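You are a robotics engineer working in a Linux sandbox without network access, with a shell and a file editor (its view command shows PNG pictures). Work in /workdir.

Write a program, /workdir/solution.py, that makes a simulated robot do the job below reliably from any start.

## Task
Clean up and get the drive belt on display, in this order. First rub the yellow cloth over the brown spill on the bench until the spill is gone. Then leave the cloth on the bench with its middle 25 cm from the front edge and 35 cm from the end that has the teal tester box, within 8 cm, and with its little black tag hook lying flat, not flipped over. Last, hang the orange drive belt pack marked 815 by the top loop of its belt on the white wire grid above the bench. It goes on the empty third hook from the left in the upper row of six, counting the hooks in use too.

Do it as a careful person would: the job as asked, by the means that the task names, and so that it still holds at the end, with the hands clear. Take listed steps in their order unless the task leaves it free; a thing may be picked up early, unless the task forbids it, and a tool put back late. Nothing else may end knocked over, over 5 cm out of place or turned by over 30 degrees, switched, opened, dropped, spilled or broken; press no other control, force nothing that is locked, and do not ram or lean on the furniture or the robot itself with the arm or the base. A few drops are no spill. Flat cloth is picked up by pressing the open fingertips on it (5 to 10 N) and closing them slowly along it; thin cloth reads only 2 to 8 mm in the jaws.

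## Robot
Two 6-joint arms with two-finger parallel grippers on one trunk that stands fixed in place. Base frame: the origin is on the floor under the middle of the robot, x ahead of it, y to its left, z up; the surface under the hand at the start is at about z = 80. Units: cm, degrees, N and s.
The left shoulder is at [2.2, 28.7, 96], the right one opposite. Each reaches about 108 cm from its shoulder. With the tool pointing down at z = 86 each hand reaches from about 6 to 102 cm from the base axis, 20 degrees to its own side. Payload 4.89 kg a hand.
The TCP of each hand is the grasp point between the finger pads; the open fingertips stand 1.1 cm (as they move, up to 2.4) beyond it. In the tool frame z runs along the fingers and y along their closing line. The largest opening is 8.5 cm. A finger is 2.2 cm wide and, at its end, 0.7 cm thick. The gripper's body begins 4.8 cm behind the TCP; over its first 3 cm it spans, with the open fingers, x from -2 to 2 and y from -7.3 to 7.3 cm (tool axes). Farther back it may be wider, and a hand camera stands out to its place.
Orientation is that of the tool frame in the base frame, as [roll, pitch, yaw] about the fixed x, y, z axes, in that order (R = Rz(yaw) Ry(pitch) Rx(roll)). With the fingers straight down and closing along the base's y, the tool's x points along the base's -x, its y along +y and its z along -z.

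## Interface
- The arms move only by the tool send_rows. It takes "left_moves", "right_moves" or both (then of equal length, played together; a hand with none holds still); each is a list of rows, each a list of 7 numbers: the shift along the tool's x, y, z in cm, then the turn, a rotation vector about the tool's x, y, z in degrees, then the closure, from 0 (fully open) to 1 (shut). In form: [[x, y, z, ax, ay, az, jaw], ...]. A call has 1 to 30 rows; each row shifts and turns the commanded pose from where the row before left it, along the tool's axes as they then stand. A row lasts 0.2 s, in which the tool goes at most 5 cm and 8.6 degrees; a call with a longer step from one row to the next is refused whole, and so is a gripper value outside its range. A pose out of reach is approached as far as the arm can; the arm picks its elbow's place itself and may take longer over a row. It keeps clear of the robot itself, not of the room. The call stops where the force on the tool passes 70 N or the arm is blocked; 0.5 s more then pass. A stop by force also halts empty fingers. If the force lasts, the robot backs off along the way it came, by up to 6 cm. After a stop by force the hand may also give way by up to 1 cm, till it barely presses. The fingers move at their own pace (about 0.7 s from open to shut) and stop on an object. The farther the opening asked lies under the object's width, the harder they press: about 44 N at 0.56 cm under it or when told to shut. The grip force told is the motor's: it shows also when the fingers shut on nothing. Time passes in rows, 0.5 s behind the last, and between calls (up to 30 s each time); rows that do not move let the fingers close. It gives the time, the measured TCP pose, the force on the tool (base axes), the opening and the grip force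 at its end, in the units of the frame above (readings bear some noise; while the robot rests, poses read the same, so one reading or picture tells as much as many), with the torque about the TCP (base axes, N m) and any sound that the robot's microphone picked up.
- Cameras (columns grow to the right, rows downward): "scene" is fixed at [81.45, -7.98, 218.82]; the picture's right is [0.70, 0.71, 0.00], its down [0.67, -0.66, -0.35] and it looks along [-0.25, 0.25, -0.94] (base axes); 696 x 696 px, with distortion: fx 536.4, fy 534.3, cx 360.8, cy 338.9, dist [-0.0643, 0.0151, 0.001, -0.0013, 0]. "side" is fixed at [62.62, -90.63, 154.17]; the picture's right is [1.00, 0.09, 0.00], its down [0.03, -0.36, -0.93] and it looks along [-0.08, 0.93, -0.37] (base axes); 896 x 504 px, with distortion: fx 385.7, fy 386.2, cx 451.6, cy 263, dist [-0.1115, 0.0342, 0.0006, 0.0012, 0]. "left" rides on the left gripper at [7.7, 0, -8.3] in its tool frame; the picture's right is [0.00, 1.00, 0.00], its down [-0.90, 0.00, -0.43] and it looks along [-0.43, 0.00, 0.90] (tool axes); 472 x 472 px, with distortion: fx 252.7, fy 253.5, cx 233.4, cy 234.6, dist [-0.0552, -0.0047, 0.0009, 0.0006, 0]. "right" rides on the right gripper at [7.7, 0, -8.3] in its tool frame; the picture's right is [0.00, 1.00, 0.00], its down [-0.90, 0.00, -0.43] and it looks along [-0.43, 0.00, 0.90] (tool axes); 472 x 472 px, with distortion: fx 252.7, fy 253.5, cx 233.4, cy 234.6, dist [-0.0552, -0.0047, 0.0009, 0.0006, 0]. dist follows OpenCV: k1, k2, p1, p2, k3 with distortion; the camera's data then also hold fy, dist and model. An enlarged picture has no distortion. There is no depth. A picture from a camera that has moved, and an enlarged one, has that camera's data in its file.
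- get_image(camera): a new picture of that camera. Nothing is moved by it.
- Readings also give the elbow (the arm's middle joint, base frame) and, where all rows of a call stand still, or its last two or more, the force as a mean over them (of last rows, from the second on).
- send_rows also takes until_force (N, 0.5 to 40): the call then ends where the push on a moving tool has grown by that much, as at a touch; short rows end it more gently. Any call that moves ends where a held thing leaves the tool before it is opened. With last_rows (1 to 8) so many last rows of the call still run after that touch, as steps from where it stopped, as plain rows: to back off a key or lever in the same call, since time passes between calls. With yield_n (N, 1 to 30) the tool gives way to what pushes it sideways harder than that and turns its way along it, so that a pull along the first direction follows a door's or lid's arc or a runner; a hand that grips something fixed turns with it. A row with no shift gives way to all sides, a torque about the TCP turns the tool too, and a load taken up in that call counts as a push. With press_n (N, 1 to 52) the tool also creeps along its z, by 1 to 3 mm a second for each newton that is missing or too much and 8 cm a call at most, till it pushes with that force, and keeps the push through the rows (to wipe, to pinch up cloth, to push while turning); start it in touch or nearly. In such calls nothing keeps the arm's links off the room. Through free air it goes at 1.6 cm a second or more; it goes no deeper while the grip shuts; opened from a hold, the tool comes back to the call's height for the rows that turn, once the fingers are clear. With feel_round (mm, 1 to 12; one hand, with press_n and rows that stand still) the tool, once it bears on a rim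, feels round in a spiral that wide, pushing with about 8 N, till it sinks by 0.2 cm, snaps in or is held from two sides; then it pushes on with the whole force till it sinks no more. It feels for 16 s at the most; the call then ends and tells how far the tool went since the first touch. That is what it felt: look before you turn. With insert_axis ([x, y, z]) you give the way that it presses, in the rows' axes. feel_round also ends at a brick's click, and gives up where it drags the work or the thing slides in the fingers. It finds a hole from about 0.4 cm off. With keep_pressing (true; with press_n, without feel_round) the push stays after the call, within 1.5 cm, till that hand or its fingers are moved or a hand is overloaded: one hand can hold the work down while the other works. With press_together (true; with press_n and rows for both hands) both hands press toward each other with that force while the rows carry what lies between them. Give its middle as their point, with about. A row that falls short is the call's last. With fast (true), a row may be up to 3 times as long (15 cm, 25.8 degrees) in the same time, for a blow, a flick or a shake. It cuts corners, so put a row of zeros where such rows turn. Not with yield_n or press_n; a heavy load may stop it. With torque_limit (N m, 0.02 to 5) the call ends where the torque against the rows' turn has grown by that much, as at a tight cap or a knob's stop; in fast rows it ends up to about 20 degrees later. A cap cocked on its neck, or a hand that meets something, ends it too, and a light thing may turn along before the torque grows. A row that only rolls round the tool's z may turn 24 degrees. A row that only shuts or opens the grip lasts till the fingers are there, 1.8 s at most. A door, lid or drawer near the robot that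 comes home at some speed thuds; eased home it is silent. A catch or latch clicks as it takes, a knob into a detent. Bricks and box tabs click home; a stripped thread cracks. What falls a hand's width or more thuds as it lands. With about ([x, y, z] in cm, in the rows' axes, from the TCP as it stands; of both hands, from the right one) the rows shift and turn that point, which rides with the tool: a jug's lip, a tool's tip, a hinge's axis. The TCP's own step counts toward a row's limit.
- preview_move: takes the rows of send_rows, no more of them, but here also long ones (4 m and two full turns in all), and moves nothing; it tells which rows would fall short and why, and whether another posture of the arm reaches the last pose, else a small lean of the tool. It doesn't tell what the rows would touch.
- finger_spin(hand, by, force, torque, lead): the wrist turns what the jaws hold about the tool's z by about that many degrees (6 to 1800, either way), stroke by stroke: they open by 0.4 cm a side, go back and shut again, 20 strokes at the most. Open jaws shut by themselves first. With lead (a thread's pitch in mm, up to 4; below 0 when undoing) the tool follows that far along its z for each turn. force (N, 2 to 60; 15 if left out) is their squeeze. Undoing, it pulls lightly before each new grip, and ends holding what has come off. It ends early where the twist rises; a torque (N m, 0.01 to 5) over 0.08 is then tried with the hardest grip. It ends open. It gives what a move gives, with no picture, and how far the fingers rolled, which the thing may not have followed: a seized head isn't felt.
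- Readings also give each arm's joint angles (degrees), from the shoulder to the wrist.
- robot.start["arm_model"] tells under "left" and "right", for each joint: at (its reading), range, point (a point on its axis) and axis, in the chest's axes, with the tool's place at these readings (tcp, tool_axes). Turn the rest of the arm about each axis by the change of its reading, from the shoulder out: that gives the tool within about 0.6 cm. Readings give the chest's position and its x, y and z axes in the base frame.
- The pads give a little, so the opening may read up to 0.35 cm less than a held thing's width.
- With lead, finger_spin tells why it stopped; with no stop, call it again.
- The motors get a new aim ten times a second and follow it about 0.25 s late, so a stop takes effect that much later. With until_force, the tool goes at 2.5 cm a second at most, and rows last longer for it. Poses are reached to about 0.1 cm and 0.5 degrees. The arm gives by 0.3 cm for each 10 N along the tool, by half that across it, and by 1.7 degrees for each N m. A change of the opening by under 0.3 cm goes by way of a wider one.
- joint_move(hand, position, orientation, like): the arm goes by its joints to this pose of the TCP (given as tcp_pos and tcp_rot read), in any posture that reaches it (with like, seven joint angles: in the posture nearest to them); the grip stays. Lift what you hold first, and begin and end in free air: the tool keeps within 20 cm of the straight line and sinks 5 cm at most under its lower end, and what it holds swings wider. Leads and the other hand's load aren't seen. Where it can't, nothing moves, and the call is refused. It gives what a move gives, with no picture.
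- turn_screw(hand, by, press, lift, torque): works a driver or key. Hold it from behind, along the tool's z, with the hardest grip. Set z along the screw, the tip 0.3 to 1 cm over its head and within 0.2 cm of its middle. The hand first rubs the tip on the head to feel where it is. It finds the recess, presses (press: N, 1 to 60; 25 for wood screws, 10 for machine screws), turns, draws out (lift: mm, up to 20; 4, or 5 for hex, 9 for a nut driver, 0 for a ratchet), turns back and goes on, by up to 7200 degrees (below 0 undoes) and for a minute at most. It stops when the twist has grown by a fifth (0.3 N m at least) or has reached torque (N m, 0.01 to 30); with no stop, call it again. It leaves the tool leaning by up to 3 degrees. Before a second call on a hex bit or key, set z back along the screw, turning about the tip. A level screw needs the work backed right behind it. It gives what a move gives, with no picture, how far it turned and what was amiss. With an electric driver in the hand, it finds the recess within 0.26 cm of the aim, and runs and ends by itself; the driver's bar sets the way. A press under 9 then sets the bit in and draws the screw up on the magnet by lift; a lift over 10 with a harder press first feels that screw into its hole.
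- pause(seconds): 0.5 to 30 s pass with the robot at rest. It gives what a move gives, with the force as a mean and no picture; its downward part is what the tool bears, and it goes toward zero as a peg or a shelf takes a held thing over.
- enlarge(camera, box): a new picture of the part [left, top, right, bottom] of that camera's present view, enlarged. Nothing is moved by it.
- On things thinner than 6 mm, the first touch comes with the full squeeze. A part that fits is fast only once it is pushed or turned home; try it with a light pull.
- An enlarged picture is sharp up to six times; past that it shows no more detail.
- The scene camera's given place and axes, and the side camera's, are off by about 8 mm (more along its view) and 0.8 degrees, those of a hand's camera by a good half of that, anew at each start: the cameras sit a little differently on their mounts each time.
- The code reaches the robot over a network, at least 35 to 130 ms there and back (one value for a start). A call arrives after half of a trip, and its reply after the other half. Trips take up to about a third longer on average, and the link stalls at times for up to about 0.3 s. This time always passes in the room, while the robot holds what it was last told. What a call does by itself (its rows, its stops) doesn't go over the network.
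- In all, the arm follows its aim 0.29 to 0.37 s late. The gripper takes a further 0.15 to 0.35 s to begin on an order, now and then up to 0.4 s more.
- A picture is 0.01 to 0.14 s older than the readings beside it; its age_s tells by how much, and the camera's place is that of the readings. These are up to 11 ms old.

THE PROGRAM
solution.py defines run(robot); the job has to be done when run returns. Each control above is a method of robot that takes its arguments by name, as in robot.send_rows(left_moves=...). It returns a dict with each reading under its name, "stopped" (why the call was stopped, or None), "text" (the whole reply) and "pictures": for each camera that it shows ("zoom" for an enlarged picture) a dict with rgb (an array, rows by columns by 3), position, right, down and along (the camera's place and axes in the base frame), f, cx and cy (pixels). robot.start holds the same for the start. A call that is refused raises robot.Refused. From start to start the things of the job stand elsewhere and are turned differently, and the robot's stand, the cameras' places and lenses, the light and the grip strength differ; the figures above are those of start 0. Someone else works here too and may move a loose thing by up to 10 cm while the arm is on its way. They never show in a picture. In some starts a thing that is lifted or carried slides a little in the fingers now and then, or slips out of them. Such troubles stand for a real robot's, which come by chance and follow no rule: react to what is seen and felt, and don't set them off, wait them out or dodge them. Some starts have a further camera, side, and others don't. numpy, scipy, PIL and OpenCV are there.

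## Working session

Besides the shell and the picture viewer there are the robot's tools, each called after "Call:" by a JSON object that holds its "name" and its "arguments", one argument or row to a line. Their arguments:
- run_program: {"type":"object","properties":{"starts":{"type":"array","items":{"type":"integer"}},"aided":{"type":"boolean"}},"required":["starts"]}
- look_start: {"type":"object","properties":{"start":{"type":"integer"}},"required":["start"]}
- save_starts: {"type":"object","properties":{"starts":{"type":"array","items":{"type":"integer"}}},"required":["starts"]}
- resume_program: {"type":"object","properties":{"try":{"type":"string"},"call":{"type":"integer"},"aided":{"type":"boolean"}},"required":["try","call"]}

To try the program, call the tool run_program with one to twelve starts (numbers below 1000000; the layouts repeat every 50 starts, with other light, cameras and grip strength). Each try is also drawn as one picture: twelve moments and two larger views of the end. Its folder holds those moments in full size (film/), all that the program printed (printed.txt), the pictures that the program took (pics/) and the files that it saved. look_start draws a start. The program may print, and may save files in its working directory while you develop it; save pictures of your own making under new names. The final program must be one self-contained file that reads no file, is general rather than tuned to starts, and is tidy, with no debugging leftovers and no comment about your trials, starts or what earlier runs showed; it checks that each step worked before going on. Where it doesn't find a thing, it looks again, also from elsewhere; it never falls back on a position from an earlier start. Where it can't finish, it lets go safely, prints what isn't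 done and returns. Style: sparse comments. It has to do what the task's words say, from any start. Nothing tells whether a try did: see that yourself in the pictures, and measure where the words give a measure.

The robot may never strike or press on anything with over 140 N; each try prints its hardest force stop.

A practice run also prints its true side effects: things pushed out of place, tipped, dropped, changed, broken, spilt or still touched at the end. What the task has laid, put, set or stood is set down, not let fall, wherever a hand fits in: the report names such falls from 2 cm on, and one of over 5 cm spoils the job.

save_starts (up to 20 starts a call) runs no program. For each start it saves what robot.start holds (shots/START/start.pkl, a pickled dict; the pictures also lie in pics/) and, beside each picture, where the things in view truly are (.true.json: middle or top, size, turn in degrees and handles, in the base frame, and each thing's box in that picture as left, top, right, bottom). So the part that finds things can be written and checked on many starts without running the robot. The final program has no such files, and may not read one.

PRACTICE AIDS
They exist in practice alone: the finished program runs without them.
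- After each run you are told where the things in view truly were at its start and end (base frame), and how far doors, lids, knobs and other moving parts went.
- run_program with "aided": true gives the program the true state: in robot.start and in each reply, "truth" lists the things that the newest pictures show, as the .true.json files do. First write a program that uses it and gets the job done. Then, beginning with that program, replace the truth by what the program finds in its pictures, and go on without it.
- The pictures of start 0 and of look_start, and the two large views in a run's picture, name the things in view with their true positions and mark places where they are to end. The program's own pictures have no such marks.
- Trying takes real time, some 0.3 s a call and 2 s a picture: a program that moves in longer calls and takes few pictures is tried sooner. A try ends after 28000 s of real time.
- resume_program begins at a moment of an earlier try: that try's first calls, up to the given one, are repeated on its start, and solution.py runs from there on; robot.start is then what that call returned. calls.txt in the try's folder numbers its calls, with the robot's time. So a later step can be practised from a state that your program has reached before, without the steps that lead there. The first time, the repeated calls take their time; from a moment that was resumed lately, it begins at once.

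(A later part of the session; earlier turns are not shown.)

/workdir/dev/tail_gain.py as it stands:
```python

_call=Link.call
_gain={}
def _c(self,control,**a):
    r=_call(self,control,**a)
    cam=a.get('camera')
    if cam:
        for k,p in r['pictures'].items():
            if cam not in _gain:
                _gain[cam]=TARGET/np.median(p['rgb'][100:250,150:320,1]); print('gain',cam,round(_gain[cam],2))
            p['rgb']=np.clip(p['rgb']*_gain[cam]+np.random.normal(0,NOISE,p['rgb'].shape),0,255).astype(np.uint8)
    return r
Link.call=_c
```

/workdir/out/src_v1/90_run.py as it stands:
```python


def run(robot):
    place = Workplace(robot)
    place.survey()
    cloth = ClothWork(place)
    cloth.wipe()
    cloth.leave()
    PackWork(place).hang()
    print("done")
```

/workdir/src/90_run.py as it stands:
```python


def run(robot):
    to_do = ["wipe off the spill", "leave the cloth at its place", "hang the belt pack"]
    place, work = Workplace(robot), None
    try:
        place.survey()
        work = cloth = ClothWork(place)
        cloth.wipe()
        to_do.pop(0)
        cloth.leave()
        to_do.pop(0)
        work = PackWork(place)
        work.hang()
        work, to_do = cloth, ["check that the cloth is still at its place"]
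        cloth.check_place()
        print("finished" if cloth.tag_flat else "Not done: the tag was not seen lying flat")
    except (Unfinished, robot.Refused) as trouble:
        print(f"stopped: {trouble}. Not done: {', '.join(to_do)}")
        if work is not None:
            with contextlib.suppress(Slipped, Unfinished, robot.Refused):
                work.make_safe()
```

```bash
cd /workdir && sed -i 's/    except (Unfinished, robot.Refused) as trouble:/    except Exception as trouble:/' src/90_run.py && R=$(ls runs | grep -E '^02[346]_' | grep -v -E 'start(80|88|92|98|100)$' | tr '\n' ',' | sed 's/,$//') && time OMP_NUM_THREADS=1 OPENBLAS_NUM_THREADS=1 python dev/gain_test.py $R 0 | sed 's/ 0 g 1.00 1.00//; s/^0.._start//; s/marks //; s/True/T/g'; (cat src/*.py dev/log.py dev/tail_gain.py; echo "TARGET,NOISE=205,0") > solution.py
```

```text
71 699 928 h 79.98 | x0 25.1 b 0.001 d 79.7 ends 95.0 -65.0 T -1 | spill [29, 33] cloth [0.93 2.  ] T left 0.0 0.00 tag 0.91 0.70 | hook T [ 93.   22.5 142.8] pack [0.96, 0.97, 0.97]
72 747 830 h 79.96 | x0 25.2 b 0.002 d 79.9 ends 94.9 -65.1 T -1 | spill [31, 33] cloth [1.09 2.23] T left 0.0 0.00 tag 0.90 0.70 | hook T [ 93.    22.48 142.88] pack [0.97, 0.98, 0.98]
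73 790 771 h 79.94 | x0 29.9 b 0.005 d 80.4 ends 89.7 -70.2 T -1 | spill [30, 30] cloth [1.11 2.03] T left 0.0 0.00 tag 0.90 0.70 | hook T [ 98.09  17.59 142.86] pack [0.97, 0.97]
74 523 854 h 79.96 | x0 20.2 b -0.003 d 79.9 ends 90.1 -69.9 T -1 | spill [31, 10, 32] cloth [1.42 2.21] T left 0.0 0.00 tag 0.92 0.73 | hook T [ 88.17  17.58 142.89] pack [0.96, 0.98, 0.96]
75 679 984 h 79.99 | x0 29.9 b 0.002 d 80.2 ends 99.9 -60.1 T -1 | spill [29, 31] cloth [1.01 2.  ] T left 0.0 0.00 tag 0.89 0.75 | hook T [ 98.18  27.52 142.83] pack [0.95, 0.96]
76 773 1005 h 79.96 | x0 25.2 b -0.001 d 79.8 ends 90.0 -69.9 T -1 | spill [31, 11, 33] cloth [0.9  2.15] T left 0.0 0.00 tag 0.92 0.68 | hook T [ 92.9   17.58 142.83] pack [0.97, 0.98, 0.97]
78 754 774 h 79.97 | x0 29.8 b 0.004 d 80.1 ends 94.8 -64.9 T -1 | spill [31, 32, 32] cloth [1.18 2.12] T left 0.0 0.00 tag 0.91 0.68 | hook T [ 97.97  22.52 142.69] pack [0.96, 0.97]
79 849 936 h 79.91 | x0 30.0 b 0.002 d 80.4 ends 89.9 -70.1 T -1 | spill [31, 8, 33] cloth [0.45 2.1 ] T left 0.0 0.00 tag 0.94 0.69 | hook T [ 98.1   17.5  142.86] pack [0.96, 0.97]
81 821 921 h 79.97 | x0 29.8 b 0.007 d 80.3 ends 89.6 -70.3 T -1 | spill [31, 10, 32] cloth [1.08 2.25] T left 0.0 0.00 tag 0.92 0.73 | hook T [ 97.98  17.59 142.8 ] pack [0.96, 0.97]
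82 841 1042 h 79.94 | x0 30.0 b 0.003 d 80.2 ends 99.9 -60.1 T -1 | spill [30, 32] cloth [1.06 2.02] T left 0.0 0.00 tag 0.89 0.74 | hook T [ 98.03  27.59 142.84] pack [0.95, 0.97]
83 693 976 h 79.99 | x0 25.0 b 0.000 d 80.0 ends 95.0 -65.0 T -1 | spill [30, 32] cloth [1.04 1.96] T left 0.0 0.00 tag 0.92 0.68 | hook T [ 93.02  22.5  142.83] pack [0.95, 0.96]
84 950 1057 h 79.97 | x0 29.8 b 0.004 d 80.1 ends 94.7 -65.2 T -1 | spill [30, 10, 33, 33] cloth [0.91 1.98] T left 0.0 0.00 tag 0.92 0.70 | hook T [ 97.94  22.5  142.83] pack [0.96, 0.97]
85 557 909 h 79.98 | x0 20.0 b 0.000 d 80.0 ends 95.0 -65.0 T -1 | spill [30, 10, 31] cloth [0.91 2.14] T left 0.0 0.00 tag 0.93 0.69 | hook T [ 87.97  22.57 142.82] pack [0.97, 0.97]
86 660 955 h 79.98 | x0 20.2 b 0.002 d 79.8 ends 99.9 -59.7 T -1 | spill [29, 9, 33] cloth [0.92 1.84] T left 0.0 0.00 tag 0.92 0.68 | hook T [ 87.99  27.58 142.84] pack [0.96, 0.98, 0.97]
87 697 900 h 79.97 | x0 25.0 b -0.000 d 80.0 ends 95.0 -65.0 T -1 | spill [30, 32] cloth [0.81 1.99] T left 0.0 0.00 tag 0.90 0.68 | hook T [ 92.98  22.58 142.81] pack [0.96, 0.98, 0.97]
89 708 1024 h 79.92 | x0 25.0 b -0.000 d 80.0 ends 90.0 -70.0 T -1 | spill [31, 33] cloth [1.18 2.08] T left 0.0 0.00 tag 0.91 0.71 | hook T [ 92.96  17.52 142.77] pack [0.96, 0.97, 0.97]
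101 834 935 h 79.96 | x0 30.1 b 0.003 d 79.9 ends 94.8 -65.1 T -1 | spill [29, 32] cloth [0.67 1.91] T left 0.0 0.00 tag 0.92 0.67 | hook T [ 98.19  22.53 142.87] pack [0.96, 0.97]
90 591 884 h 79.98 | x0 20.1 b 0.002 d 79.9 ends 99.9 -59.7 T -1 | spill [29, 32] cloth [1.26 2.09] T left 0.0 0.00 tag 0.91 0.70 | hook T [ 88.01  27.5  142.79] pack [0.95, 0.97, 0.96]
91 632 950 h 79.94 | x0 20.1 b -0.003 d 79.9 ends 100.1 -59.8 T -1 | spill [29, 9, 32] cloth [0.47 2.25] T left 0.0 0.00 tag 0.94 0.69 | hook T [ 87.87  27.54 142.75] pack [0.97, 0.98, 0.98]
93 731 865 h 79.97 | x0 25.1 b 0.003 d 79.9 ends 89.8 -70.2 T -1 | spill [28, 12, 9, 32] cloth [1.13 2.37] T left 0.0 0.00 tag 0.90 0.70 | hook T [ 93.07  17.59 142.86] pack [0.95, 0.96]
94 770 954 h 79.95 | x0 25.1 b 0.004 d 80.0 ends 89.8 -70.2 T -1 | spill [32, 33] cloth [1.04 2.31] T left 0.0 0.00 tag 0.91 0.68 | hook T [ 93.11  17.55 142.82] pack [0.96, 0.98, 0.97]
95 695 894 h 79.96 | x0 20.2 b 0.001 d 79.8 ends 100.0 -60.0 T -1 | spill [29, 31] cloth [0.87 1.95] T left 0.0 0.00 tag 0.92 0.68 | hook T [ 88.04  27.53 142.82] pack [0.96, 0.97, 0.97]
96 479 873 h 79.96 | x0 20.1 b 0.002 d 79.9 ends 94.9 -65.1 T -1 | spill [28, 31] cloth [1.04 2.62] T left 0.0 0.00 tag 0.93 0.69 | hook T [ 87.89  22.52 142.79] pack [0.95, 0.97, 0.96]
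97 763 937 h 79.98 | x0 25.0 b 0.002 d 80.0 ends 99.9 -60.1 T -1 | spill [30, 31] cloth [1.18 1.86] T left 0.0 0.00 tag 0.92 0.68 | hook T [ 93.14  27.5  142.83] pack [0.97, 0.98, 0.97]
99 677 871 h 79.97 | x0 25.0 b -0.000 d 80.0 ends 95.0 -65.0 T -1 | spill [29, 33] cloth [1.36 2.17] T left 0.0 0.00 tag 0.91 0.68 | hook T [ 92.96  22.6  142.82] pack [0.95, 0.97, 0.97]
real	7m4.820s
user	12m38.011s
sys	0m21.065s
```

Call:
{"name": "run_program", "arguments": {
  "starts": [92,98,100],
  "aided": true
}}

```text
start 92: the program ran to its end; ended at 282 s after 138 calls; force stops 0; side effects: none; picture: runs/032_start92/film.png
truly, at the start (base frame, cm): microfibre cloth middle [69.0, -11.0, 80.5]; bench top top [65.0, 15.0, 80.0], turned -180.0 degrees; 815 drive belt pack middle [56.0, 27.3, 81.1], turned -49.0 degrees; third upper bench hook top [98.0, 22.5, 143.0], turned -90.0 degrees
truly, at the end (base frame, cm): microfibre cloth middle [50.6, -27.0, 80.6]; bench top top [65.0, 15.0, 80.0], turned -180.0 degrees; 815 drive belt pack middle [97.3, 22.5, 134.5], turned -90.0 degrees; third upper bench hook top [98.0, 22.5, 143.0], turned -90.0 degrees; front brake pad pack middle [53.7, 45.7, 80.5], turned -87.0 degrees; indicator bulb middle [65.0, -47.6, 83.2], turned -180.0 degrees; indicator bulb middle [65.0, -51.1, 83.2], turned -180.0 degrees; cloth hook middle [61.0, -42.7, 80.2], turned -51.0 degrees; blackened bulb middle [65.0, -54.6, 83.2], turned -180.0 degrees; bearing pack middle [52.9, 60.9, 80.6], turned -93.0 degrees; bulb rack middle [65.0, -53.0, 81.2], turned 180.0 degrees
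truly, parts that move: plugs drawer slides from 0 (shut) to 330 (open) mm: 0 at the start, 0 to 0 on the way, 0 at the end; sundries drawer slides from 0 (shut) to 330 (open) mm: 0 at the start, 0 to 0 on the way, 0 at the end; tester power switch turns from -12 (shut) to 12 (open) degrees: -12 at the start, -12 to -12 on the way, -12 at the end; test button slides from 0 (shut) to 4 (open) mm: -0 at the start, -0 to -0 on the way, -0 at the end; degreaser spray bottle trigger turns from 0 (shut) to 20 (open) degrees: -0 at the start, -0 to -0 on the way, -0 at the end
gain left 1.41
  cal [-0.03  0.52 -0.18  0.22  0.07 -0.07] 80.0 641
gain right 1.31
  cal [ 0.06  0.01 -0.84  0.05  0.21  0.11] 79.96 897
  [71] survey -> (array([25.11,  0.1 , 79.98]), array([ 1.,  0., -0.]), np.float64(79.8), array([ 94.82, -65.18]), -1)
spill: 0.0 of 33 cm2 left, 0% hidden
tag: fits 0.91 face up, 0.68 flipped
cloth: 2.2 cm from its place
  [207] find_hook -> [ 93.16  22.5  142.84]
  [221] hover 0 -> (True, array([56.07, 27.45, 81.08]), array([  0.  ,  -0.  , -49.08]), np.float64(0.993))
  [231] grasp -> (True, array(2.09), array(20.3))
  [244] watch -> (array([-6.75, -0.42,  3.04]), 'held', array([-0.08,  0.08,  0.03]), array([-1.09, -0.39, -1.  ]), array([ 0. ,  0.4, -1.9]))
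  [245] watch -> (array([-2.96,  0.15,  1.8 ]), 'held', array([-0.09,  0.1 ,  0.03]), array([-1.01, -0.3 , -0.99]), array([ 0.9, -0.1, -1.8]))
  [254] watch -> (array([1.49, 0.26, 0.09]), 'held', array([-0.11,  0.14,  0.17]), array([-1.09, -0.34, -0.8 ]), array([ 0.1, -0.1, -1.8]))
  [257] watch -> (array([ 4.33, -0.03,  0.07]), 'held', array([-0.11,  0.1 ,  0.18]), array([-1.07, -0.42, -0.79]), array([-1.3,  0.1, -2. ]))
    ! 258.8 left [95.83, 22.37, 126.59] F [0.5, 0.0, 1.1] gap 2.09 stopped in row 4 (left hand): the force on the tool changed by as much as was asked; the c 
  [259] thread -> True
  [263] see_hanging -> (array([ 4.23, -0.09, -0.52]), array([-0.01, -0.23, -0.33]), np.float64(0.996), array([-0.35,  0.14,  3.06]))
  [267] see_hanging -> (array([ 4.23, -0.09, -0.53]), array([-0.03, -0.22, -0.3 ]), np.float64(0.996), array([-0.54,  0.25,  7.91]))
pack: hangs on the hook, 4.2 cm behind its tip
finished

start 98: the program ran to its end; ended at 274 s after 138 calls; force stops 0; side effects: none; picture: runs/032_start98/film.png
truly, at the start (base frame, cm): microfibre cloth middle [64.0, -11.0, 80.5]; bench top top [60.0, 15.0, 80.0], turned -180.0 degrees; 815 drive belt pack middle [54.1, 20.8, 81.1], turned -133.0 degrees; third upper bench hook top [93.0, 22.5, 143.0], turned -90.0 degrees; front brake pad pack middle [91.9, 37.7, 136.3], turned -88.0 degrees; hand grip pack middle [94.0, -22.5, 133.7], turned -90.0 degrees; indicator bulb middle [60.0, -47.6, 83.2], turned -180.0 degrees; rear brake pad pack middle [91.9, 37.7, 106.3], turned -87.0 degrees
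truly, at the end (base frame, cm): microfibre cloth middle [45.6, -27.1, 80.5]; bench top top [60.0, 15.0, 80.0], turned -180.0 degrees; 815 drive belt pack middle [92.5, 22.5, 134.5], turned -90.0 degrees; third upper bench hook top [93.0, 22.5, 143.0], turned -90.0 degrees; indicator bulb middle [60.0, -47.6, 83.2], turned -180.0 degrees; indicator bulb middle [60.0, -51.1, 83.2], turned -180.0 degrees; front brake pad pack middle [53.8, 45.7, 80.5], turned -87.0 degrees; cloth hook middle [56.1, -42.5, 80.2], turned -49.0 degrees; blackened bulb middle [60.0, -54.6, 83.2], turned -180.0 degrees; bulb rack middle [60.0, -53.0, 81.2], turned 180.0 degrees; bearing pack middle [53.0, 60.9, 80.6], turned -93.0 degrees
truly, parts that move: tester power switch turns from -12 (shut) to 12 (open) degrees: -12 at the start, -12 to -12 on the way, -12 at the end; test button slides from 0 (shut) to 4 (open) mm: -0 at the start, -0 to -0 on the way, -0 at the end; degreaser spray bottle trigger turns from 0 (shut) to 20 (open) degrees: -0 at the start, -0 to -0 on the way, -0 at the end
gain left 1.67
  cal [ 0.29  0.11 -0.22 -0.05  0.14  0.17] 79.96 384
gain right 1.33
  cal [ 0.38 -0.25  0.82  0.17  0.33  0.06] 79.99 965
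  [71] survey -> (array([20.07, -0.06, 79.97]), array([ 1., -0.,  0.]), np.float64(79.7), array([ 94.8 , -64.86]), -1)
spill: 0.0 of 32 cm2 left, 0% hidden
tag: fits 0.90 face up, 0.71 flipped
cloth: 2.3 cm from its place
  [203] find_hook -> [ 88.02  22.58 142.78]
  [214] hover 0 -> (True, array([54.1 , 20.69, 81.07]), array([   0.  ,   -0.  , -133.03]), np.float64(0.983))
  [224] grasp -> (True, array(2.09), array(41.2))
  [236] watch -> (array([-7.25, -0.19,  3.22]), 'held', array([ 0.05,  0.11, -0.03]), array([-0.22,  0.11, -0.01]), array([ 0.1,  0.7, -1.4]))
  [238] watch -> (array([-2.97,  0.18,  1.85]), 'held', array([ 0.01,  0.14, -0.02]), array([-0.17,  0.13,  0.01]), array([-0.1,  0.2, -1.3]))
  [247] watch -> (array([ 1.48,  0.06, -0.03]), 'held', array([-0.01,  0.18,  0.05]), array([-0.35,  0.29,  0.08]), array([ 0.6, -0.6, -1.3]))
  [250] watch -> (array([ 4.43,  0.03, -0.04]), 'held', array([0.01, 0.18, 0.11]), array([-0.34,  0.19,  0.08]), array([-0.1,  0.1, -1.6]))
    ! 251.6 left [90.91, 22.47, 126.63] F [-0.3, -0.2, 0.1] gap 2.09 stopped in row 3 (left hand): the force on the tool changed by as much as was asked; the c 
  [252] thread -> True
  [256] see_hanging -> (array([ 4.43,  0.02, -0.53]), array([-0.05, -0.25,  0.07]), np.float64(0.996), array([-0.28,  0.17,  3.07]))
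  [260] see_hanging -> (array([ 4.43,  0.02, -0.52]), array([-0.09, -0.25,  0.09]), np.float64(0.995), array([-0.34,  0.08,  7.93]))
pack: hangs on the hook, 4.4 cm behind its tip
finished

start 100: the program ran to its end; ended at 281 s after 139 calls; force stops 0; side effects: none; picture: runs/032_start100/film.png
truly, at the start (base frame, cm): microfibre cloth middle [69.0, -11.0, 80.5]; bench top top [65.0, 15.0, 80.0], turned -180.0 degrees; 815 drive belt pack middle [63.9, 28.1, 81.1], turned -136.0 degrees; third upper bench hook top [98.0, 22.5, 143.0], turned -90.0 degrees
truly, at the end (base frame, cm): microfibre cloth middle [50.5, -27.1, 80.5]; bench top top [65.0, 15.0, 80.0], turned -180.0 degrees; 815 drive belt pack middle [97.5, 22.5, 134.5], turned -90.0 degrees; third upper bench hook top [98.0, 22.5, 143.0], turned -90.0 degrees; indicator bulb middle [65.0, -47.6, 83.2], turned -180.0 degrees; front brake pad pack middle [59.2, 45.7, 80.5], turned -87.0 degrees; indicator bulb middle [65.0, -51.1, 83.2], turned -180.0 degrees; cloth hook middle [61.3, -42.6, 80.2], turned -52.0 degrees; blackened bulb middle [65.0, -54.6, 83.2], turned -180.0 degrees; bulb rack middle [65.0, -53.0, 81.2], turned 180.0 degrees; bearing pack middle [58.4, 60.9, 80.6], turned -93.0 degrees
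truly, parts that move: plugs drawer slides from 0 (shut) to 330 (open) mm: 0 at the start, 0 to 0 on the way, 0 at the end; brakes drawer slides from 0 (shut) to 330 (open) mm: 0 at the start, 0 to 0 on the way, 0 at the end; sundries drawer slides from 0 (shut) to 330 (open) mm: 0 at the start, 0 to 0 on the way, 0 at the end; tester power switch turns from -12 (shut) to 12 (open) degrees: -12 at the start, -12 to -12 on the way, -12 at the end; test button slides from 0 (shut) to 4 (open) mm: -0 at the start, -0 to -0 on the way, -0 at the end; degreaser spray bottle trigger turns from 0 (shut) to 20 (open) degrees: -0 at the start, -0 to -0 on the way, -0 at the end
gain left 1.63
  cal [-0.1  -0.58 -1.25 -0.12  0.61  0.32] 79.97 334
gain right 1.18
  cal [ 0.08 -0.01 -0.59 -0.04 -0.    0.66] 79.98 816
  [71] survey -> (array([25.  ,  0.  , 79.98]), array([ 1.,  0., -0.]), np.float64(79.7), array([ 94.66, -65.01]), -1)
    ! 123.5 right [55.98, -34.52, 83.97] F [0.4, 0.5, 0.4] gap 5.1 stopped in row 4 (right hand): the held thing left the tool; the commanded pose is now the 
spill: 0.0 of 32 cm2 left, 0% hidden
tag: fits 0.92 face up, 0.69 flipped
cloth: 2.1 cm from its place
  [209] find_hook -> [ 93.08  22.61 142.83]
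  [219] hover 0 -> (True, array([63.94, 28.06, 81.08]), array([  -0.  ,    0.  , -135.62]), np.float64(0.99))
  [229] grasp -> (True, array(2.09), array(37.3))
  [242] watch -> (array([-6.93, -0.03,  3.09]), 'held', array([0.07, 0.07, 0.04]), array([-0.09, -0.09,  0.28]), array([-0.4,  0.2, -1.8]))
  [244] watch -> (array([-2.98,  0.02,  1.87]), 'held', array([0.06, 0.12, 0.08]), array([-0.01, -0.12,  0.27]), array([ 0.4, -0.6, -0.7]))
  [252] watch -> (array([ 1.2 , -0.02,  0.01]), 'held', array([0.08, 0.13, 0.14]), array([-0.17,  0.05,  0.37]), array([ 0.1, -0.3, -1.8]))
  [256] watch -> (array([4.56, 0.01, 0.02]), 'held', array([0.09, 0.15, 0.12]), array([-0.15,  0.04,  0.34]), array([ 0.2,  0. , -1.9]))
    ! 257.9 left [95.99, 22.43, 126.64] F [0.0, 0.2, 0.6] gap 2.09 stopped in row 4 (left hand): the force on the tool changed by as much as was asked; the c 
  [258] thread -> True
  [263] see_hanging -> (array([ 4.43, -0.15, -0.65]), array([-0.1 , -0.15, -0.51]), np.float64(0.996), array([-0.17,  0.14,  3.04]))
  [266] see_hanging -> (array([ 4.43, -0.16, -0.66]), array([-0.11, -0.13, -0.5 ]), np.float64(0.996), array([-0.24,  0.24,  7.89]))
pack: hangs on the hook, 4.4 cm behind its tip
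finished
```

```bash
cd /workdir && cat src/*.py > solution.py; for r in $(ls -dt runs/* | head -3); do echo $r; head -9 $r/printed.txt | cut -c1-200; done
```

```text
runs/032_start92
gain left 1.41
  cal [-0.03  0.52 -0.18  0.22  0.07 -0.07] 80.0 641
gain right 1.31
  cal [ 0.06  0.01 -0.84  0.05  0.21  0.11] 79.96 897
  [71] survey -> (array([25.11,  0.1 , 79.98]), array([ 1.,  0., -0.]), np.float64(79.8), array([ 94.82, -65.18]), -1)
spill: 0.0 of 33 cm2 left, 0% hidden
tag: fits 0.91 face up, 0.68 flipped
cloth: 2.2 cm from its place
  [207] find_hook -> [ 93.16  22.5  142.84]
runs/032_start100
gain left 1.63
  cal [-0.1  -0.58 -1.25 -0.12  0.61  0.32] 79.97 334
gain right 1.18
  cal [ 0.08 -0.01 -0.59 -0.04 -0.    0.66] 79.98 816
  [71] survey -> (array([25.  ,  0.  , 79.98]), array([ 1.,  0., -0.]), np.float64(79.7), array([ 94.66, -65.01]), -1)
    ! 123.5 right [55.98, -34.52, 83.97] F [0.4, 0.5, 0.4] gap 5.1 stopped in row 4 (right hand): the held thing left the tool; the commanded pose is now the 
spill: 0.0 of 32 cm2 left, 0% hidden
tag: fits 0.92 face up, 0.69 flipped
cloth: 2.1 cm from its place
runs/032_start98
gain left 1.67
  cal [ 0.29  0.11 -0.22 -0.05  0.14  0.17] 79.96 384
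gain right 1.33
  cal [ 0.38 -0.25  0.82  0.17  0.33  0.06] 79.99 965
  [71] survey -> (array([20.07, -0.06, 79.97]), array([ 1., -0.,  0.]), np.float64(79.7), array([ 94.8 , -64.86]), -1)
spill: 0.0 of 32 cm2 left, 0% hidden
tag: fits 0.90 face up, 0.71 flipped
cloth: 2.3 cm from its place
  [203] find_hook -> [ 88.02  22.58 142.78]
```

```bash
cd /workdir && cat src/*.py > solution.py && cp solution.py out/solution_clean_033.py && awk 'length>100' solution.py; diff out/solution_clean_026.py solution.py; tail -24 solution.py; grep -n "#" solution.py
```

```text
16a17
> CLIPPED = 246
225c226,228
<     found = np.concatenate([logs(rgb)[shown] for rgb, shown in map(sheet.look, views)])
---
>     seen = [sheet.look(view) for view in views]
>     exposed = np.concatenate([logs(rgb)[shown & (rgb[..., 0] < CLIPPED)] for rgb, shown in seen])
>     found = exposed[exposed[:, 2] > np.percentile(exposed[:, 2], 40)]
229c232,243
<     return colour
---
>     blue = np.median(np.concatenate([rgb[shown, 2] for rgb, shown in seen]))
>     return np.append(colour[:2], np.log(blue + 4) + colour[1] + colour[0] / 2)
> 
> 
> def tones(rgb, wood, blur=0.8):
>     """`logs` less the wood's colour. What may be overexposed wood gets its hue back."""
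>     red, yellow, light = np.moveaxis(logs(rgb, blur) - wood, -1, 0)
>     wood_like = (light - yellow - red / 2 < 0.35) & (rgb[..., 2] < CLIPPED - 10)
>     more_green = (wood_like & (rgb[..., 1] > CLIPPED)) * np.maximum(-yellow, 0)
>     more_red = (wood_like & (rgb[..., 0] > CLIPPED)) * np.maximum(more_green - red, 0)
>     return np.stack([red + more_red - more_green, yellow + more_green,
>                      light + (more_red + more_green) / 2], -1).astype(np.float32)
233d246
<     """`tone` is `logs` less the wood's colour."""
266c279
<         tone = logs(rgb, 1.0) - wood
---
>         tone = tones(rgb, wood, 1.0)
325,326c338
<         tone = logs(rgb) - wood
<         tone[..., 0] = np.where(rgb[..., 0] > 248, np.maximum(tone[..., 0], 0), tone[..., 0])
---
>         tone = tones(rgb, wood)
370a383,385
>         rectangle = self.carries(sheet.points)
>         if (area & rectangle).sum() < 0.8 * (area | rectangle).sum():
>             raise Unfinished("the bench's outline is unclear")
654c669
<     for pitch in np.arange(10, 22, 0.125) * sheet.scale:
---
>     for pitch in np.arange(10 * sheet.scale, (width - 1) / (HOOKS_IN_ROW + 1), 0.5):
660c675
<     best = max(comb[0] for comb in combs)
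---
>     best = max((comb[0] for comb in combs), default=0)
1245c1260
<     except (Unfinished, robot.Refused) as trouble:
---
>     except Exception as trouble:
        if self.arm.jaw == 0:
            self.withdraw()


def run(robot):
    to_do = ["wipe off the spill", "leave the cloth at its place", "hang the belt pack"]
    place, work = Workplace(robot), None
    try:
        place.survey()
        work = cloth = ClothWork(place)
        cloth.wipe()
        to_do.pop(0)
        cloth.leave()
        to_do.pop(0)
        work = PackWork(place)
        work.hang()
        work, to_do = cloth, ["check that the cloth is still at its place"]
        cloth.check_place()
        print("finished" if cloth.tag_flat else "Not done: the tag was not seen lying flat")
    except Exception as trouble:
        print(f"stopped: {trouble}. Not done: {', '.join(to_do)}")
        if work is not None:
            with contextlib.suppress(Slipped, Unfinished, robot.Refused):
                work.make_safe()
30:# ---------------------------------------------------------------- geometry
121:# ---------------------------------------------------------------- arms
215:# ---------------------------------------------------------------- colours and calibration
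330:# ---------------------------------------------------------------- seeing the bench
521:# ---------------------------------------------------------------- seeing the pack
522:# In the pack's own axes u runs across it, v toward its top loop and w out of its face.
642:# ---------------------------------------------------------------- seeing the hooks
643:# A hook is a level rod with an upturned tip; its place is that of the bend between them.
705:# ---------------------------------------------------------------- the job
974:    # -- picking up
1077:    # -- carrying and hanging
```

Call:
{"name": "run_program", "arguments": {
  "starts": [249,262,243,258,225,248,204,237,201,218,253,203]
}}

```text
start 249: the program ran to its end; ended at 315 s after 160 calls; force stops 0; side effects: none; picture: runs/033_start249/film.png
truly, at the start (base frame, cm): microfibre cloth middle [69.0, -11.0, 80.5]; bench top top [65.0, 15.0, 80.0], turned -180.0 degrees; 815 drive belt pack middle [57.5, 22.8, 81.1], turned -134.0 degrees; third upper bench hook top [98.0, 22.5, 143.0], turned -90.0 degrees
truly, at the end (base frame, cm): microfibre cloth middle [50.5, -26.9, 80.5]; bench top top [65.0, 15.0, 80.0], turned -180.0 degrees; 815 drive belt pack middle [97.2, 22.5, 134.5], turned -90.0 degrees; third upper bench hook top [98.0, 22.5, 143.0], turned -90.0 degrees; front brake pad pack middle [53.4, 45.7, 80.5], turned -87.0 degrees; indicator bulb middle [65.0, -47.6, 83.2], turned -180.0 degrees; indicator bulb middle [65.0, -51.1, 83.2], turned -180.0 degrees; cloth hook middle [60.8, -42.6, 80.2], turned -50.0 degrees; blackened bulb middle [65.0, -54.6, 83.2], turned -180.0 degrees; bearing pack middle [52.6, 60.9, 80.6], turned -93.0 degrees;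 bulb rack middle [65.0, -53.0, 81.2], turned 180.0 degrees
truly, parts that move: plugs drawer slides from 0 (shut) to 330 (open) mm: 0 at the start, 0 to 0 on the way, 0 at the end; brakes drawer slides from 0 (shut) to 330 (open) mm: 0 at the start, 0 to 0 on the way, 0 at the end; sundries drawer slides from 0 (shut) to 330 (open) mm: 0 at the start, 0 to 0 on the way, 0 at the end; tester power switch turns from -12 (shut) to 12 (open) degrees: -12 at the start, -12 to -12 on the way, -12 at the end; test button slides from 0 (shut) to 4 (open) mm: -0 at the start, -0 to -0 on the way, -0 at the end; degreaser spray bottle trigger turns from 0 (shut) to 20 (open) degrees: -0 at the start, -0 to -0 on the way, -0 at the end
spill: 0.0 of 31 cm2 left, 0% hidden
tag: fits 0.91 face up, 0.69 flipped
cloth: 2.1 cm from its place
the pack slipped out of the fingers
pack: hangs on the hook, 4.3 cm behind its tip
finished

start 262: the program ran to its end; ended at 285 s after 141 calls; force stops 0; side effects: none; picture: runs/033_start262/film.png
truly, at the start (base frame, cm): microfibre cloth middle [69.0, -11.0, 80.5]; bench top top [65.0, 15.0, 80.0], turned -180.0 degrees; 815 drive belt pack middle [56.8, 22.3, 81.1], turned 122.0 degrees; third upper bench hook top [98.0, 22.5, 143.0], turned -90.0 degrees
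truly, at the end (base frame, cm): microfibre cloth middle [50.5, -26.9, 80.6]; bench top top [65.0, 15.0, 80.0], turned -180.0 degrees; 815 drive belt pack middle [97.5, 22.5, 134.5], turned -90.0 degrees; third upper bench hook top [98.0, 22.5, 143.0], turned -90.0 degrees; front brake pad pack middle [57.0, 45.7, 80.5], turned -87.0 degrees; indicator bulb middle [65.0, -47.6, 83.2], turned -180.0 degrees; indicator bulb middle [65.0, -51.1, 83.2], turned -180.0 degrees; cloth hook middle [61.1, -42.4, 80.2], turned -48.0 degrees; blackened bulb middle [65.0, -54.6, 83.2], turned -180.0 degrees; bearing pack middle [56.2, 60.9, 80.6], turned -93.0 degrees; bulb rack middle [65.0, -53.0, 81.2], turned 180.0 degrees
truly, parts that move: plugs drawer slides from 0 (shut) to 330 (open) mm: 0 at the start, 0 to 0 on the way, 0 at the end; brakes drawer slides from 0 (shut) to 330 (open) mm: 0 at the start, 0 to 0 on the way, 0 at the end; sundries drawer slides from 0 (shut) to 330 (open) mm: 0 at the start, 0 to 0 on the way, 0 at the end; tester power switch turns from -12 (shut) to 12 (open) degrees: -12 at the start, -12 to -12 on the way, -12 at the end; test button slides from 0 (shut) to 4 (open) mm: -0 at the start, -0 to -0 on the way, -0 at the end; degreaser spray bottle trigger turns from 0 (shut) to 20 (open) degrees: -0 at the start, -0 to -0 on the way, -0 at the end
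spill: 0.0 of 32 cm2 left, 0% hidden
tag: fits 0.91 face up, 0.71 flipped
cloth: 2.3 cm from its place
pack: hangs on the hook, 4.4 cm behind its tip
finished

start 243: the program ran to its end; ended at 280 s after 139 calls; force stops 0; side effects: none; picture: runs/033_start243/film.png
truly, at the start (base frame, cm): microfibre cloth middle [69.0, -16.0, 80.5]; bench top top [65.0, 10.0, 80.0], turned -180.0 degrees; 815 drive belt pack middle [62.3, 18.1, 81.1], turned -109.0 degrees; third upper bench hook top [98.0, 17.5, 143.0], turned -90.0 degrees
truly, at the end (base frame, cm): microfibre cloth middle [50.7, -32.0, 80.5]; bench top top [65.0, 10.0, 80.0], turned -180.0 degrees; 815 drive belt pack middle [97.3, 17.5, 134.5], turned -89.0 degrees; third upper bench hook top [98.0, 17.5, 143.0], turned -90.0 degrees; front brake pad pack middle [59.9, 40.7, 80.5], turned -87.0 degrees; indicator bulb middle [65.0, -52.6, 83.2], turned -180.0 degrees; cloth hook middle [61.4, -47.3, 80.2], turned -48.0 degrees; indicator bulb middle [65.0, -56.1, 83.2], turned -180.0 degrees; bearing pack middle [59.1, 55.9, 80.6], turned -93.0 degrees; blackened bulb middle [65.0, -59.6, 83.2], turned -180.0 degrees
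truly, parts that move: parts scale tare button slides from 0 (shut) to 2 (open) mm: -0 at the start, -0 to -0 on the way, -0 at the end; tester power switch turns from -12 (shut) to 12 (open) degrees: -12 at the start, -12 to -12 on the way, -12 at the end; test button slides from 0 (shut) to 4 (open) mm: -0 at the start, -0 to -0 on the way, -0 at the end; degreaser spray bottle trigger turns from 0 (shut) to 20 (open) degrees: -0 at the start, -0 to -0 on the way, -0 at the end; plugs drawer slides from 0 (shut) to 330 (open) mm: 0 at the start, 0 to 0 on the way, 0 at the end; sundries drawer slides from 0 (shut) to 330 (open) mm: 0 at the start, 0 to 0 on the way, 0 at the end
spill: 0.0 of 32 cm2 left, 0% hidden
tag: fits 0.91 face up, 0.71 flipped
cloth: 2.4 cm from its place
pack: hangs on the hook, 4.3 cm behind its tip
finished

start 258: the program ran to its end; ended at 341 s after 163 calls; force stops 0; side effects: none; picture: runs/033_start258/film.png
truly, at the start (base frame, cm): microfibre cloth middle [74.0, -6.0, 80.5]; bench top top [70.0, 20.0, 80.0], turned -180.0 degrees; 815 drive belt pack middle [66.1, 25.5, 81.1], turned -172.0 degrees; third upper bench hook top [103.0, 27.5, 143.0], turned -90.0 degrees
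truly, at the end (base frame, cm): microfibre cloth middle [55.2, -22.0, 80.6]; bench top top [70.0, 20.0, 80.0], turned -180.0 degrees; 815 drive belt pack middle [102.4, 27.5, 134.5], turned -90.0 degrees; third upper bench hook top [103.0, 27.5, 143.0], turned -90.0 degrees; indicator bulb middle [70.0, -42.6, 83.2], turned -180.0 degrees; indicator bulb middle [70.0, -46.1, 83.2], turned -180.0 degrees; front brake pad pack middle [63.0, 50.7, 80.5], turned -87.0 degrees; blackened bulb middle [70.0, -49.6, 83.2], turned -180.0 degrees; cloth hook middle [65.9, -37.4, 80.2], turned -49.0 degrees
truly, parts that move: plugs drawer slides from 0 (shut) to 330 (open) mm: 0 at the start, 0 to 0 on the way, 0 at the end; sundries drawer slides from 0 (shut) to 330 (open) mm: 0 at the start, 0 to 0 on the way, 0 at the end; tester power switch turns from -12 (shut) to 12 (open) degrees: -12 at the start, -12 to -12 on the way, -12 at the end; test button slides from 0 (shut) to 4 (open) mm: -0 at the start, -0 to -0 on the way, -0 at the end; degreaser spray bottle trigger turns from 0 (shut) to 20 (open) degrees: -0 at the start, -0 to -0 on the way, -0 at the end
spill: 0.0 of 31 cm2 left, 0% hidden
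tag: fits 0.88 face up, 0.73 flipped
cloth: 2.1 cm from its place
the pack slipped out of the fingers
pack: hangs on the hook, 4.4 cm behind its tip
finished

start 225: the program ran to its end; ended at 281 s after 138 calls; force stops 0; side effects: none; picture: runs/033_start225/film.png
truly, at the start (base frame, cm): microfibre cloth middle [74.0, -6.0, 80.5]; bench top top [70.0, 20.0, 80.0], turned -180.0 degrees; 815 drive belt pack middle [64.0, 31.2, 81.1], turned -66.0 degrees; third upper bench hook top [103.0, 27.5, 143.0], turned -90.0 degrees
truly, at the end (base frame, cm): microfibre cloth middle [55.4, -21.8, 80.5]; bench top top [70.0, 20.0, 80.0], turned -180.0 degrees; 815 drive belt pack middle [102.6, 27.5, 134.5], turned -90.0 degrees; third upper bench hook top [103.0, 27.5, 143.0], turned -90.0 degrees; front brake pad pack middle [62.3, 50.7, 80.5], turned -87.0 degrees; indicator bulb middle [70.0, -42.6, 83.2], turned -180.0 degrees; indicator bulb middle [70.0, -46.1, 83.2], turned -180.0 degrees; blackened bulb middle [70.0, -49.6, 83.2], turned -180.0 degrees; cloth hook middle [65.6, -37.6, 80.2], turned -53.0 degrees
truly, parts that move: plugs drawer slides from 0 (shut) to 330 (open) mm: 0 at the start, 0 to 0 on the way, 0 at the end; tester power switch turns from -12 (shut) to 12 (open) degrees: -12 at the start, -12 to -12 on the way, -12 at the end; test button slides from 0 (shut) to 4 (open) mm: -0 at the start, -0 to -0 on the way, -0 at the end
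spill: 0.0 of 31 cm2 left, 0% hidden
tag: fits 0.91 face up, 0.70 flipped
cloth: 2.3 cm from its place
pack: hangs on the hook, 4.5 cm behind its tip
finished

start 248: the program ran to its end; ended at 281 s after 140 calls; force stops 0; side effects: none; picture: runs/033_start248/film.png
truly, at the start (base frame, cm): microfibre cloth middle [64.0, -11.0, 80.5]; bench top top [60.0, 15.0, 80.0], turned -180.0 degrees; 815 drive belt pack middle [54.1, 20.8, 81.1], turned -133.0 degrees; third upper bench hook top [93.0, 22.5, 143.0], turned -90.0 degrees; hand grip pack middle [94.0, -22.5, 133.7], turned -90.0 degrees; indicator bulb middle [60.0, -47.6, 83.2], turned -180.0 degrees
truly, at the end (base frame, cm): microfibre cloth middle [45.7, -27.1, 80.5]; bench top top [60.0, 15.0, 80.0], turned -180.0 degrees; 815 drive belt pack middle [92.6, 22.5, 134.5], turned -90.0 degrees; third upper bench hook top [93.0, 22.5, 143.0], turned -90.0 degrees; indicator bulb middle [60.0, -47.6, 83.2], turned -180.0 degrees; indicator bulb middle [60.0, -51.1, 83.2], turned -180.0 degrees; cloth hook middle [55.9, -42.8, 80.2], turned -50.0 degrees; blackened bulb middle [60.0, -54.6, 83.2], turned -180.0 degrees; front brake pad pack middle [53.8, 45.7, 80.5], turned -87.0 degrees; bulb rack middle [60.0, -53.0, 81.2], turned 180.0 degrees; bearing pack middle [53.0, 60.9, 80.6], turned -93.0 degrees
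truly, parts that move: plugs drawer slides from 0 (shut) to 330 (open) mm: 0 at the start, 0 to 0 on the way, 0 at the end; tester power switch turns from -12 (shut) to 12 (open) degrees: -12 at the start, -12 to -12 on the way, -12 at the end; test button slides from 0 (shut) to 4 (open) mm: -0 at the start, -0 to -0 on the way, -0 at the end; degreaser spray bottle trigger turns from 0 (shut) to 20 (open) degrees: -0 at the start, -0 to -0 on the way, -0 at the end
spill: 0.0 of 30 cm2 left, 0% hidden
tag: fits 0.91 face up, 0.70 flipped
cloth: 2.2 cm from its place
pack: hangs on the hook, 4.6 cm behind its tip
finished

start 204: the program ran to its end; ended at 291 s after 138 calls; force stops 0; side effects: none; picture: runs/033_start204/film.png
truly, at the start (base frame, cm): microfibre cloth middle [69.0, -11.0, 80.5]; bench top top [65.0, 15.0, 80.0], turned -180.0 degrees; 815 drive belt pack middle [57.1, 21.4, 81.1], turned -101.0 degrees; third upper bench hook top [98.0, 22.5, 143.0], turned -90.0 degrees
truly, at the end (base frame, cm): microfibre cloth middle [50.6, -27.1, 80.5]; bench top top [65.0, 15.0, 80.0], turned -180.0 degrees; 815 drive belt pack middle [97.5, 22.5, 134.5], turned -90.0 degrees; third upper bench hook top [98.0, 22.5, 143.0], turned -90.0 degrees; front brake pad pack middle [54.3, 45.7, 80.5], turned -87.0 degrees; indicator bulb middle [65.0, -47.6, 83.2], turned -180.0 degrees; indicator bulb middle [65.0, -51.1, 83.2], turned -180.0 degrees; cloth hook middle [60.8, -42.8, 80.2], turned -51.0 degrees; blackened bulb middle [65.0, -54.6, 83.2], turned -180.0 degrees; bearing pack middle [53.5, 60.9, 80.6], turned -93.0 degrees; bulb rack middle [65.0, -53.0, 81.2], turned 180.0 degrees
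truly, parts that move: plugs drawer slides from 0 (shut) to 330 (open) mm: 0 at the start, 0 to 0 on the way, 0 at the end; brakes drawer slides from 0 (shut) to 330 (open) mm: 0 at the start, 0 to 0 on the way, 0 at the end; sundries drawer slides from 0 (shut) to 330 (open) mm: 0 at the start, 0 to 0 on the way, 0 at the end; tester power switch turns from -12 (shut) to 12 (open) degrees: -12 at the start, -12 to -12 on the way, -12 at the end; test button slides from 0 (shut) to 4 (open) mm: -0 at the start, -0 to -0 on the way, -0 at the end; degreaser spray bottle trigger turns from 0 (shut) to 20 (open) degrees: -0 at the start, -0 to -0 on the way, -0 at the end
spill: 0.0 of 33 cm2 left, 0% hidden
tag: fits 0.92 face up, 0.69 flipped
cloth: 2.2 cm from its place
pack: hangs on the hook, 4.4 cm behind its tip
finished

start 237: the program ran to its end; ended at 287 s after 140 calls; force stops 0; side effects: none; picture: runs/033_start237/film.png
truly, at the start (base frame, cm): microfibre cloth middle [69.0, -11.0, 80.5]; bench top top [65.0, 15.0, 80.0], turned -180.0 degrees; 815 drive belt pack middle [56.9, 27.8, 81.1], turned 139.0 degrees; third upper bench hook top [98.0, 22.5, 143.0], turned -90.0 degrees
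truly, at the end (base frame, cm): microfibre cloth middle [50.5, -26.9, 80.6]; bench top top [65.0, 15.0, 80.0], turned -180.0 degrees; 815 drive belt pack middle [97.6, 22.5, 134.5], turned -90.0 degrees; third upper bench hook top [98.0, 22.5, 143.0], turned -90.0 degrees; front brake pad pack middle [53.4, 45.7, 80.5], turned -87.0 degrees; indicator bulb middle [65.0, -47.6, 83.2], turned -180.0 degrees; indicator bulb middle [65.0, -51.1, 83.2], turned -180.0 degrees; cloth hook middle [61.3, -42.1, 80.2], turned -48.0 degrees; blackened bulb middle [65.0, -54.6, 83.2], turned -180.0 degrees; bearing pack middle [52.6, 60.9, 80.6], turned -93.0 degrees; bulb rack middle [65.0, -53.0, 81.2], turned 180.0 degrees
truly, parts that move: plugs drawer slides from 0 (shut) to 330 (open) mm: 0 at the start, 0 to 0 on the way, 0 at the end; brakes drawer slides from 0 (shut) to 330 (open) mm: 0 at the start, 0 to 0 on the way, 0 at the end; sundries drawer slides from 0 (shut) to 330 (open) mm: 0 at the start, 0 to 0 on the way, 0 at the end; tester power switch turns from -12 (shut) to 12 (open) degrees: -12 at the start, -12 to -12 on the way, -12 at the end; test button slides from 0 (shut) to 4 (open) mm: -0 at the start, -0 to -0 on the way, -0 at the end; degreaser spray bottle trigger turns from 0 (shut) to 20 (open) degrees: -0 at the start, -0 to -0 on the way, -0 at the end
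spill: 0.0 of 32 cm2 left, 0% hidden
tag: fits 0.92 face up, 0.70 flipped
cloth: 2.4 cm from its place
pack: hangs on the hook, 4.5 cm behind its tip
finished

start 201: the program ran to its end; ended at 294 s after 138 calls; force stops 0; side effects: none; picture: runs/033_start201/film.png
truly, at the start (base frame, cm): microfibre cloth middle [74.0, -11.0, 80.5]; bench top top [70.0, 15.0, 80.0], turned -180.0 degrees; 815 drive belt pack middle [63.7, 24.3, 81.1], turned 62.0 degrees; third upper bench hook top [103.0, 22.5, 143.0], turned -90.0 degrees
truly, at the end (base frame, cm): microfibre cloth middle [55.4, -27.2, 80.6]; bench top top [70.0, 15.0, 80.0], turned -180.0 degrees; 815 drive belt pack middle [102.3, 22.5, 134.5], turned -90.0 degrees; third upper bench hook top [103.0, 22.5, 143.0], turned -90.0 degrees; front brake pad pack middle [64.2, 45.7, 80.5], turned -87.0 degrees; indicator bulb middle [70.0, -47.6, 83.2], turned -180.0 degrees; cloth hook middle [65.7, -43.1, 80.2], turned -52.0 degrees; indicator bulb middle [70.0, -51.1, 83.2], turned -180.0 degrees; blackened bulb middle [70.0, -54.6, 83.2], turned -180.0 degrees
truly, parts that move: plugs drawer slides from 0 (shut) to 330 (open) mm: 0 at the start, 0 to 0 on the way, 0 at the end; sundries drawer slides from 0 (shut) to 330 (open) mm: 0 at the start, 0 to 0 on the way, 0 at the end; tester power switch turns from -12 (shut) to 12 (open) degrees: -12 at the start, -12 to -12 on the way, -12 at the end; test button slides from 0 (shut) to 4 (open) mm: -0 at the start, -0 to -0 on the way, -0 at the end; degreaser spray bottle trigger turns from 0 (shut) to 20 (open) degrees: -0 at the start, -0 to -0 on the way, -0 at the end
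spill: 0.0 of 32 cm2 left, 0% hidden
tag: fits 0.92 face up, 0.68 flipped
cloth: 2.1 cm from its place
pack: hangs on the hook, 4.3 cm behind its tip
finished

start 218: the program ran to its end; ended at 291 s after 143 calls; force stops 0; side effects: none; picture: runs/033_start218/film.png
truly, at the start (base frame, cm): microfibre cloth middle [64.0, -16.0, 80.5]; bench top top [60.0, 10.0, 80.0], turned -180.0 degrees; 815 drive belt pack middle [56.2, 21.7, 81.1], turned 48.0 degrees; third upper bench hook top [93.0, 17.5, 143.0], turned -90.0 degrees; front brake pad pack middle [91.9, 32.7, 136.3], turned -88.0 degrees; rear brake pad pack middle [91.9, 32.7, 106.3], turned -87.0 degrees; hand grip pack middle [94.0, -27.5, 133.7], turned -90.0 degrees; front brake pad pack middle [53.0, 40.7, 80.5], turned -87.0 degrees
truly, at the end (base frame, cm): microfibre cloth middle [45.6, -31.9, 80.5]; bench top top [60.0, 10.0, 80.0], turned -180.0 degrees; 815 drive belt pack middle [92.4, 17.5, 134.5], turned -90.0 degrees; third upper bench hook top [93.0, 17.5, 143.0], turned -90.0 degrees; front brake pad pack middle [53.0, 40.7, 80.5], turned -87.0 degrees; indicator bulb middle [60.0, -52.6, 83.2], turned -180.0 degrees; cloth hook middle [55.9, -47.5, 80.2], turned -51.0 degrees; indicator bulb middle [60.0, -56.1, 83.2], turned -180.0 degrees; bearing pack middle [52.2, 55.9, 80.6], turned -93.0 degrees; blackened bulb middle [60.0, -59.6, 83.2], turned -180.0 degrees; bulb rack middle [60.0, -58.0, 81.2], turned 180.0 degrees
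truly, parts that move: plugs drawer slides from 0 (shut) to 330 (open) mm: 0 at the start, 0 to 0 on the way, 0 at the end; brakes drawer slides from 0 (shut) to 330 (open) mm: 0 at the start, 0 to 0 on the way, 0 at the end; parts scale tare button slides from 0 (shut) to 2 (open) mm: -0 at the start, -0 to -0 on the way, -0 at the end; sundries drawer slides from 0 (shut) to 330 (open) mm: 0 at the start, 0 to 0 on the way, 0 at the end; tester power switch turns from -12 (shut) to 12 (open) degrees: -12 at the start, -12 to -12 on the way, -12 at the end; test button slides from 0 (shut) to 4 (open) mm: -0 at the start, -0 to -0 on the way, -0 at the end
spill: 0.0 of 32 cm2 left, 0% hidden
tag: fits 0.92 face up, 0.68 flipped
cloth: 2.4 cm from its place
pack: hangs on the hook, 4.4 cm behind its tip
finished

start 253: the program ran to its end; ended at 351 s after 172 calls; force stops 0; side effects: none; picture: runs/033_start253/film.png
truly, at the start (base frame, cm): microfibre cloth middle [64.0, -16.0, 80.5]; bench top top [60.0, 10.0, 80.0], turned -180.0 degrees; 815 drive belt pack middle [59.3, 21.1, 81.1], turned -176.0 degrees; third upper bench hook top [93.0, 17.5, 143.0], turned -90.0 degrees; front brake pad pack middle [91.9, 32.7, 136.3], turned -88.0 degrees; rear brake pad pack middle [91.9, 32.7, 106.3], turned -87.0 degrees; front brake pad pack middle [48.8, 40.7, 80.5], turned -87.0 degrees
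truly, at the end (base frame, cm): microfibre cloth middle [45.5, -31.8, 80.5]; bench top top [60.0, 10.0, 80.0], turned -180.0 degrees; 815 drive belt pack middle [92.6, 17.5, 134.5], turned -90.0 degrees; third upper bench hook top [93.0, 17.5, 143.0], turned -90.0 degrees; front brake pad pack middle [48.8, 40.7, 80.5], turned -87.0 degrees; indicator bulb middle [60.0, -52.6, 83.2], turned -180.0 degrees; cloth hook middle [55.3, -47.8, 80.2], turned -52.0 degrees; indicator bulb middle [60.0, -56.1, 83.2], turned -180.0 degrees; bearing pack middle [48.0, 55.9, 80.6], turned -93.0 degrees; blackened bulb middle [60.0, -59.6, 83.2], turned -180.0 degrees; bulb rack middle [60.0, -58.0, 81.2], turned 180.0 degrees
truly, parts that move: plugs drawer slides from 0 (shut) to 330 (open) mm: 0 at the start, 0 to 0 on the way, 0 at the end; brakes drawer slides from 0 (shut) to 330 (open) mm: 0 at the start, 0 to 0 on the way, 0 at the end; sundries drawer slides from 0 (shut) to 330 (open) mm: 0 at the start, 0 to 0 on the way, 0 at the end; tester power switch turns from -12 (shut) to 12 (open) degrees: -12 at the start, -12 to -12 on the way, -12 at the end; test button slides from 0 (shut) to 4 (open) mm: -0 at the start, -0 to -0 on the way, -0 at the end; degreaser spray bottle trigger turns from 0 (shut) to 20 (open) degrees: -0 at the start, -0 to -0 on the way, -0 at the end
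spill: 0.0 of 32 cm2 left, 0% hidden
tag: fits 0.92 face up, 0.69 flipped
cloth: 2.3 cm from its place
the pack slipped out of the fingers
pack: hangs on the hook, 4.6 cm behind its tip
finished

start 203: the program ran to its end; ended at 325 s after 166 calls; force stops 0; side effects: none; picture: runs/033_start203/film.png
truly, at the start (base frame, cm): microfibre cloth middle [64.0, -16.0, 80.5]; bench top top [60.0, 10.0, 80.0], turned -180.0 degrees; 815 drive belt pack middle [59.3, 21.1, 81.1], turned -176.0 degrees; third upper bench hook top [93.0, 17.5, 143.0], turned -90.0 degrees; front brake pad pack middle [91.9, 32.7, 136.3], turned -88.0 degrees; rear brake pad pack middle [91.9, 32.7, 106.3], turned -87.0 degrees; hand grip pack middle [94.0, -27.5, 133.7], turned -90.0 degrees; front brake pad pack middle [48.8, 40.7, 80.5], turned -87.0 degrees
truly, at the end (base frame, cm): microfibre cloth middle [45.5, -31.9, 80.6]; bench top top [60.0, 10.0, 80.0], turned -180.0 degrees; 815 drive belt pack middle [92.5, 17.5, 134.5], turned -90.0 degrees; third upper bench hook top [93.0, 17.5, 143.0], turned -90.0 degrees; front brake pad pack middle [48.8, 40.7, 80.5], turned -87.0 degrees; indicator bulb middle [60.0, -52.6, 83.2], turned -180.0 degrees; cloth hook middle [55.8, -47.8, 80.2], turned -52.0 degrees; bearing pack middle [48.0, 55.9, 80.6], turned -93.0 degrees; indicator bulb middle [60.0, -56.1, 83.2], turned -180.0 degrees; blackened bulb middle [60.0, -59.6, 83.2], turned -180.0 degrees; bulb rack middle [60.0, -58.0, 81.2], turned 180.0 degrees
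truly, parts that move: plugs drawer slides from 0 (shut) to 330 (open) mm: 0 at the start, 0 to 0 on the way, 0 at the end; brakes drawer slides from 0 (shut) to 330 (open) mm: 0 at the start, 0 to 0 on the way, 0 at the end; parts scale tare button slides from 0 (shut) to 2 (open) mm: -0 at the start, -0 to -0 on the way, -0 at the end; sundries drawer slides from 0 (shut) to 330 (open) mm: 0 at the start, 0 to 0 on the way, 0 at the end; tester power switch turns from -12 (shut) to 12 (open) degrees: -12 at the start, -12 to -12 on the way, -12 at the end; test button slides from 0 (shut) to 4 (open) mm: -0 at the start, -0 to -0 on the way, -0 at the end; degreaser spray bottle trigger turns from 0 (shut) to 20 (open) degrees: -0 at the start, -0 to -0 on the way, -0 at the end
spill: 0.0 of 31 cm2 left, 0% hidden
tag: fits 0.93 face up, 0.68 flipped
cloth: 2.3 cm from its place
the pack slipped out of the fingers
pack: hangs on the hook, 4.5 cm behind its tip
finished
```

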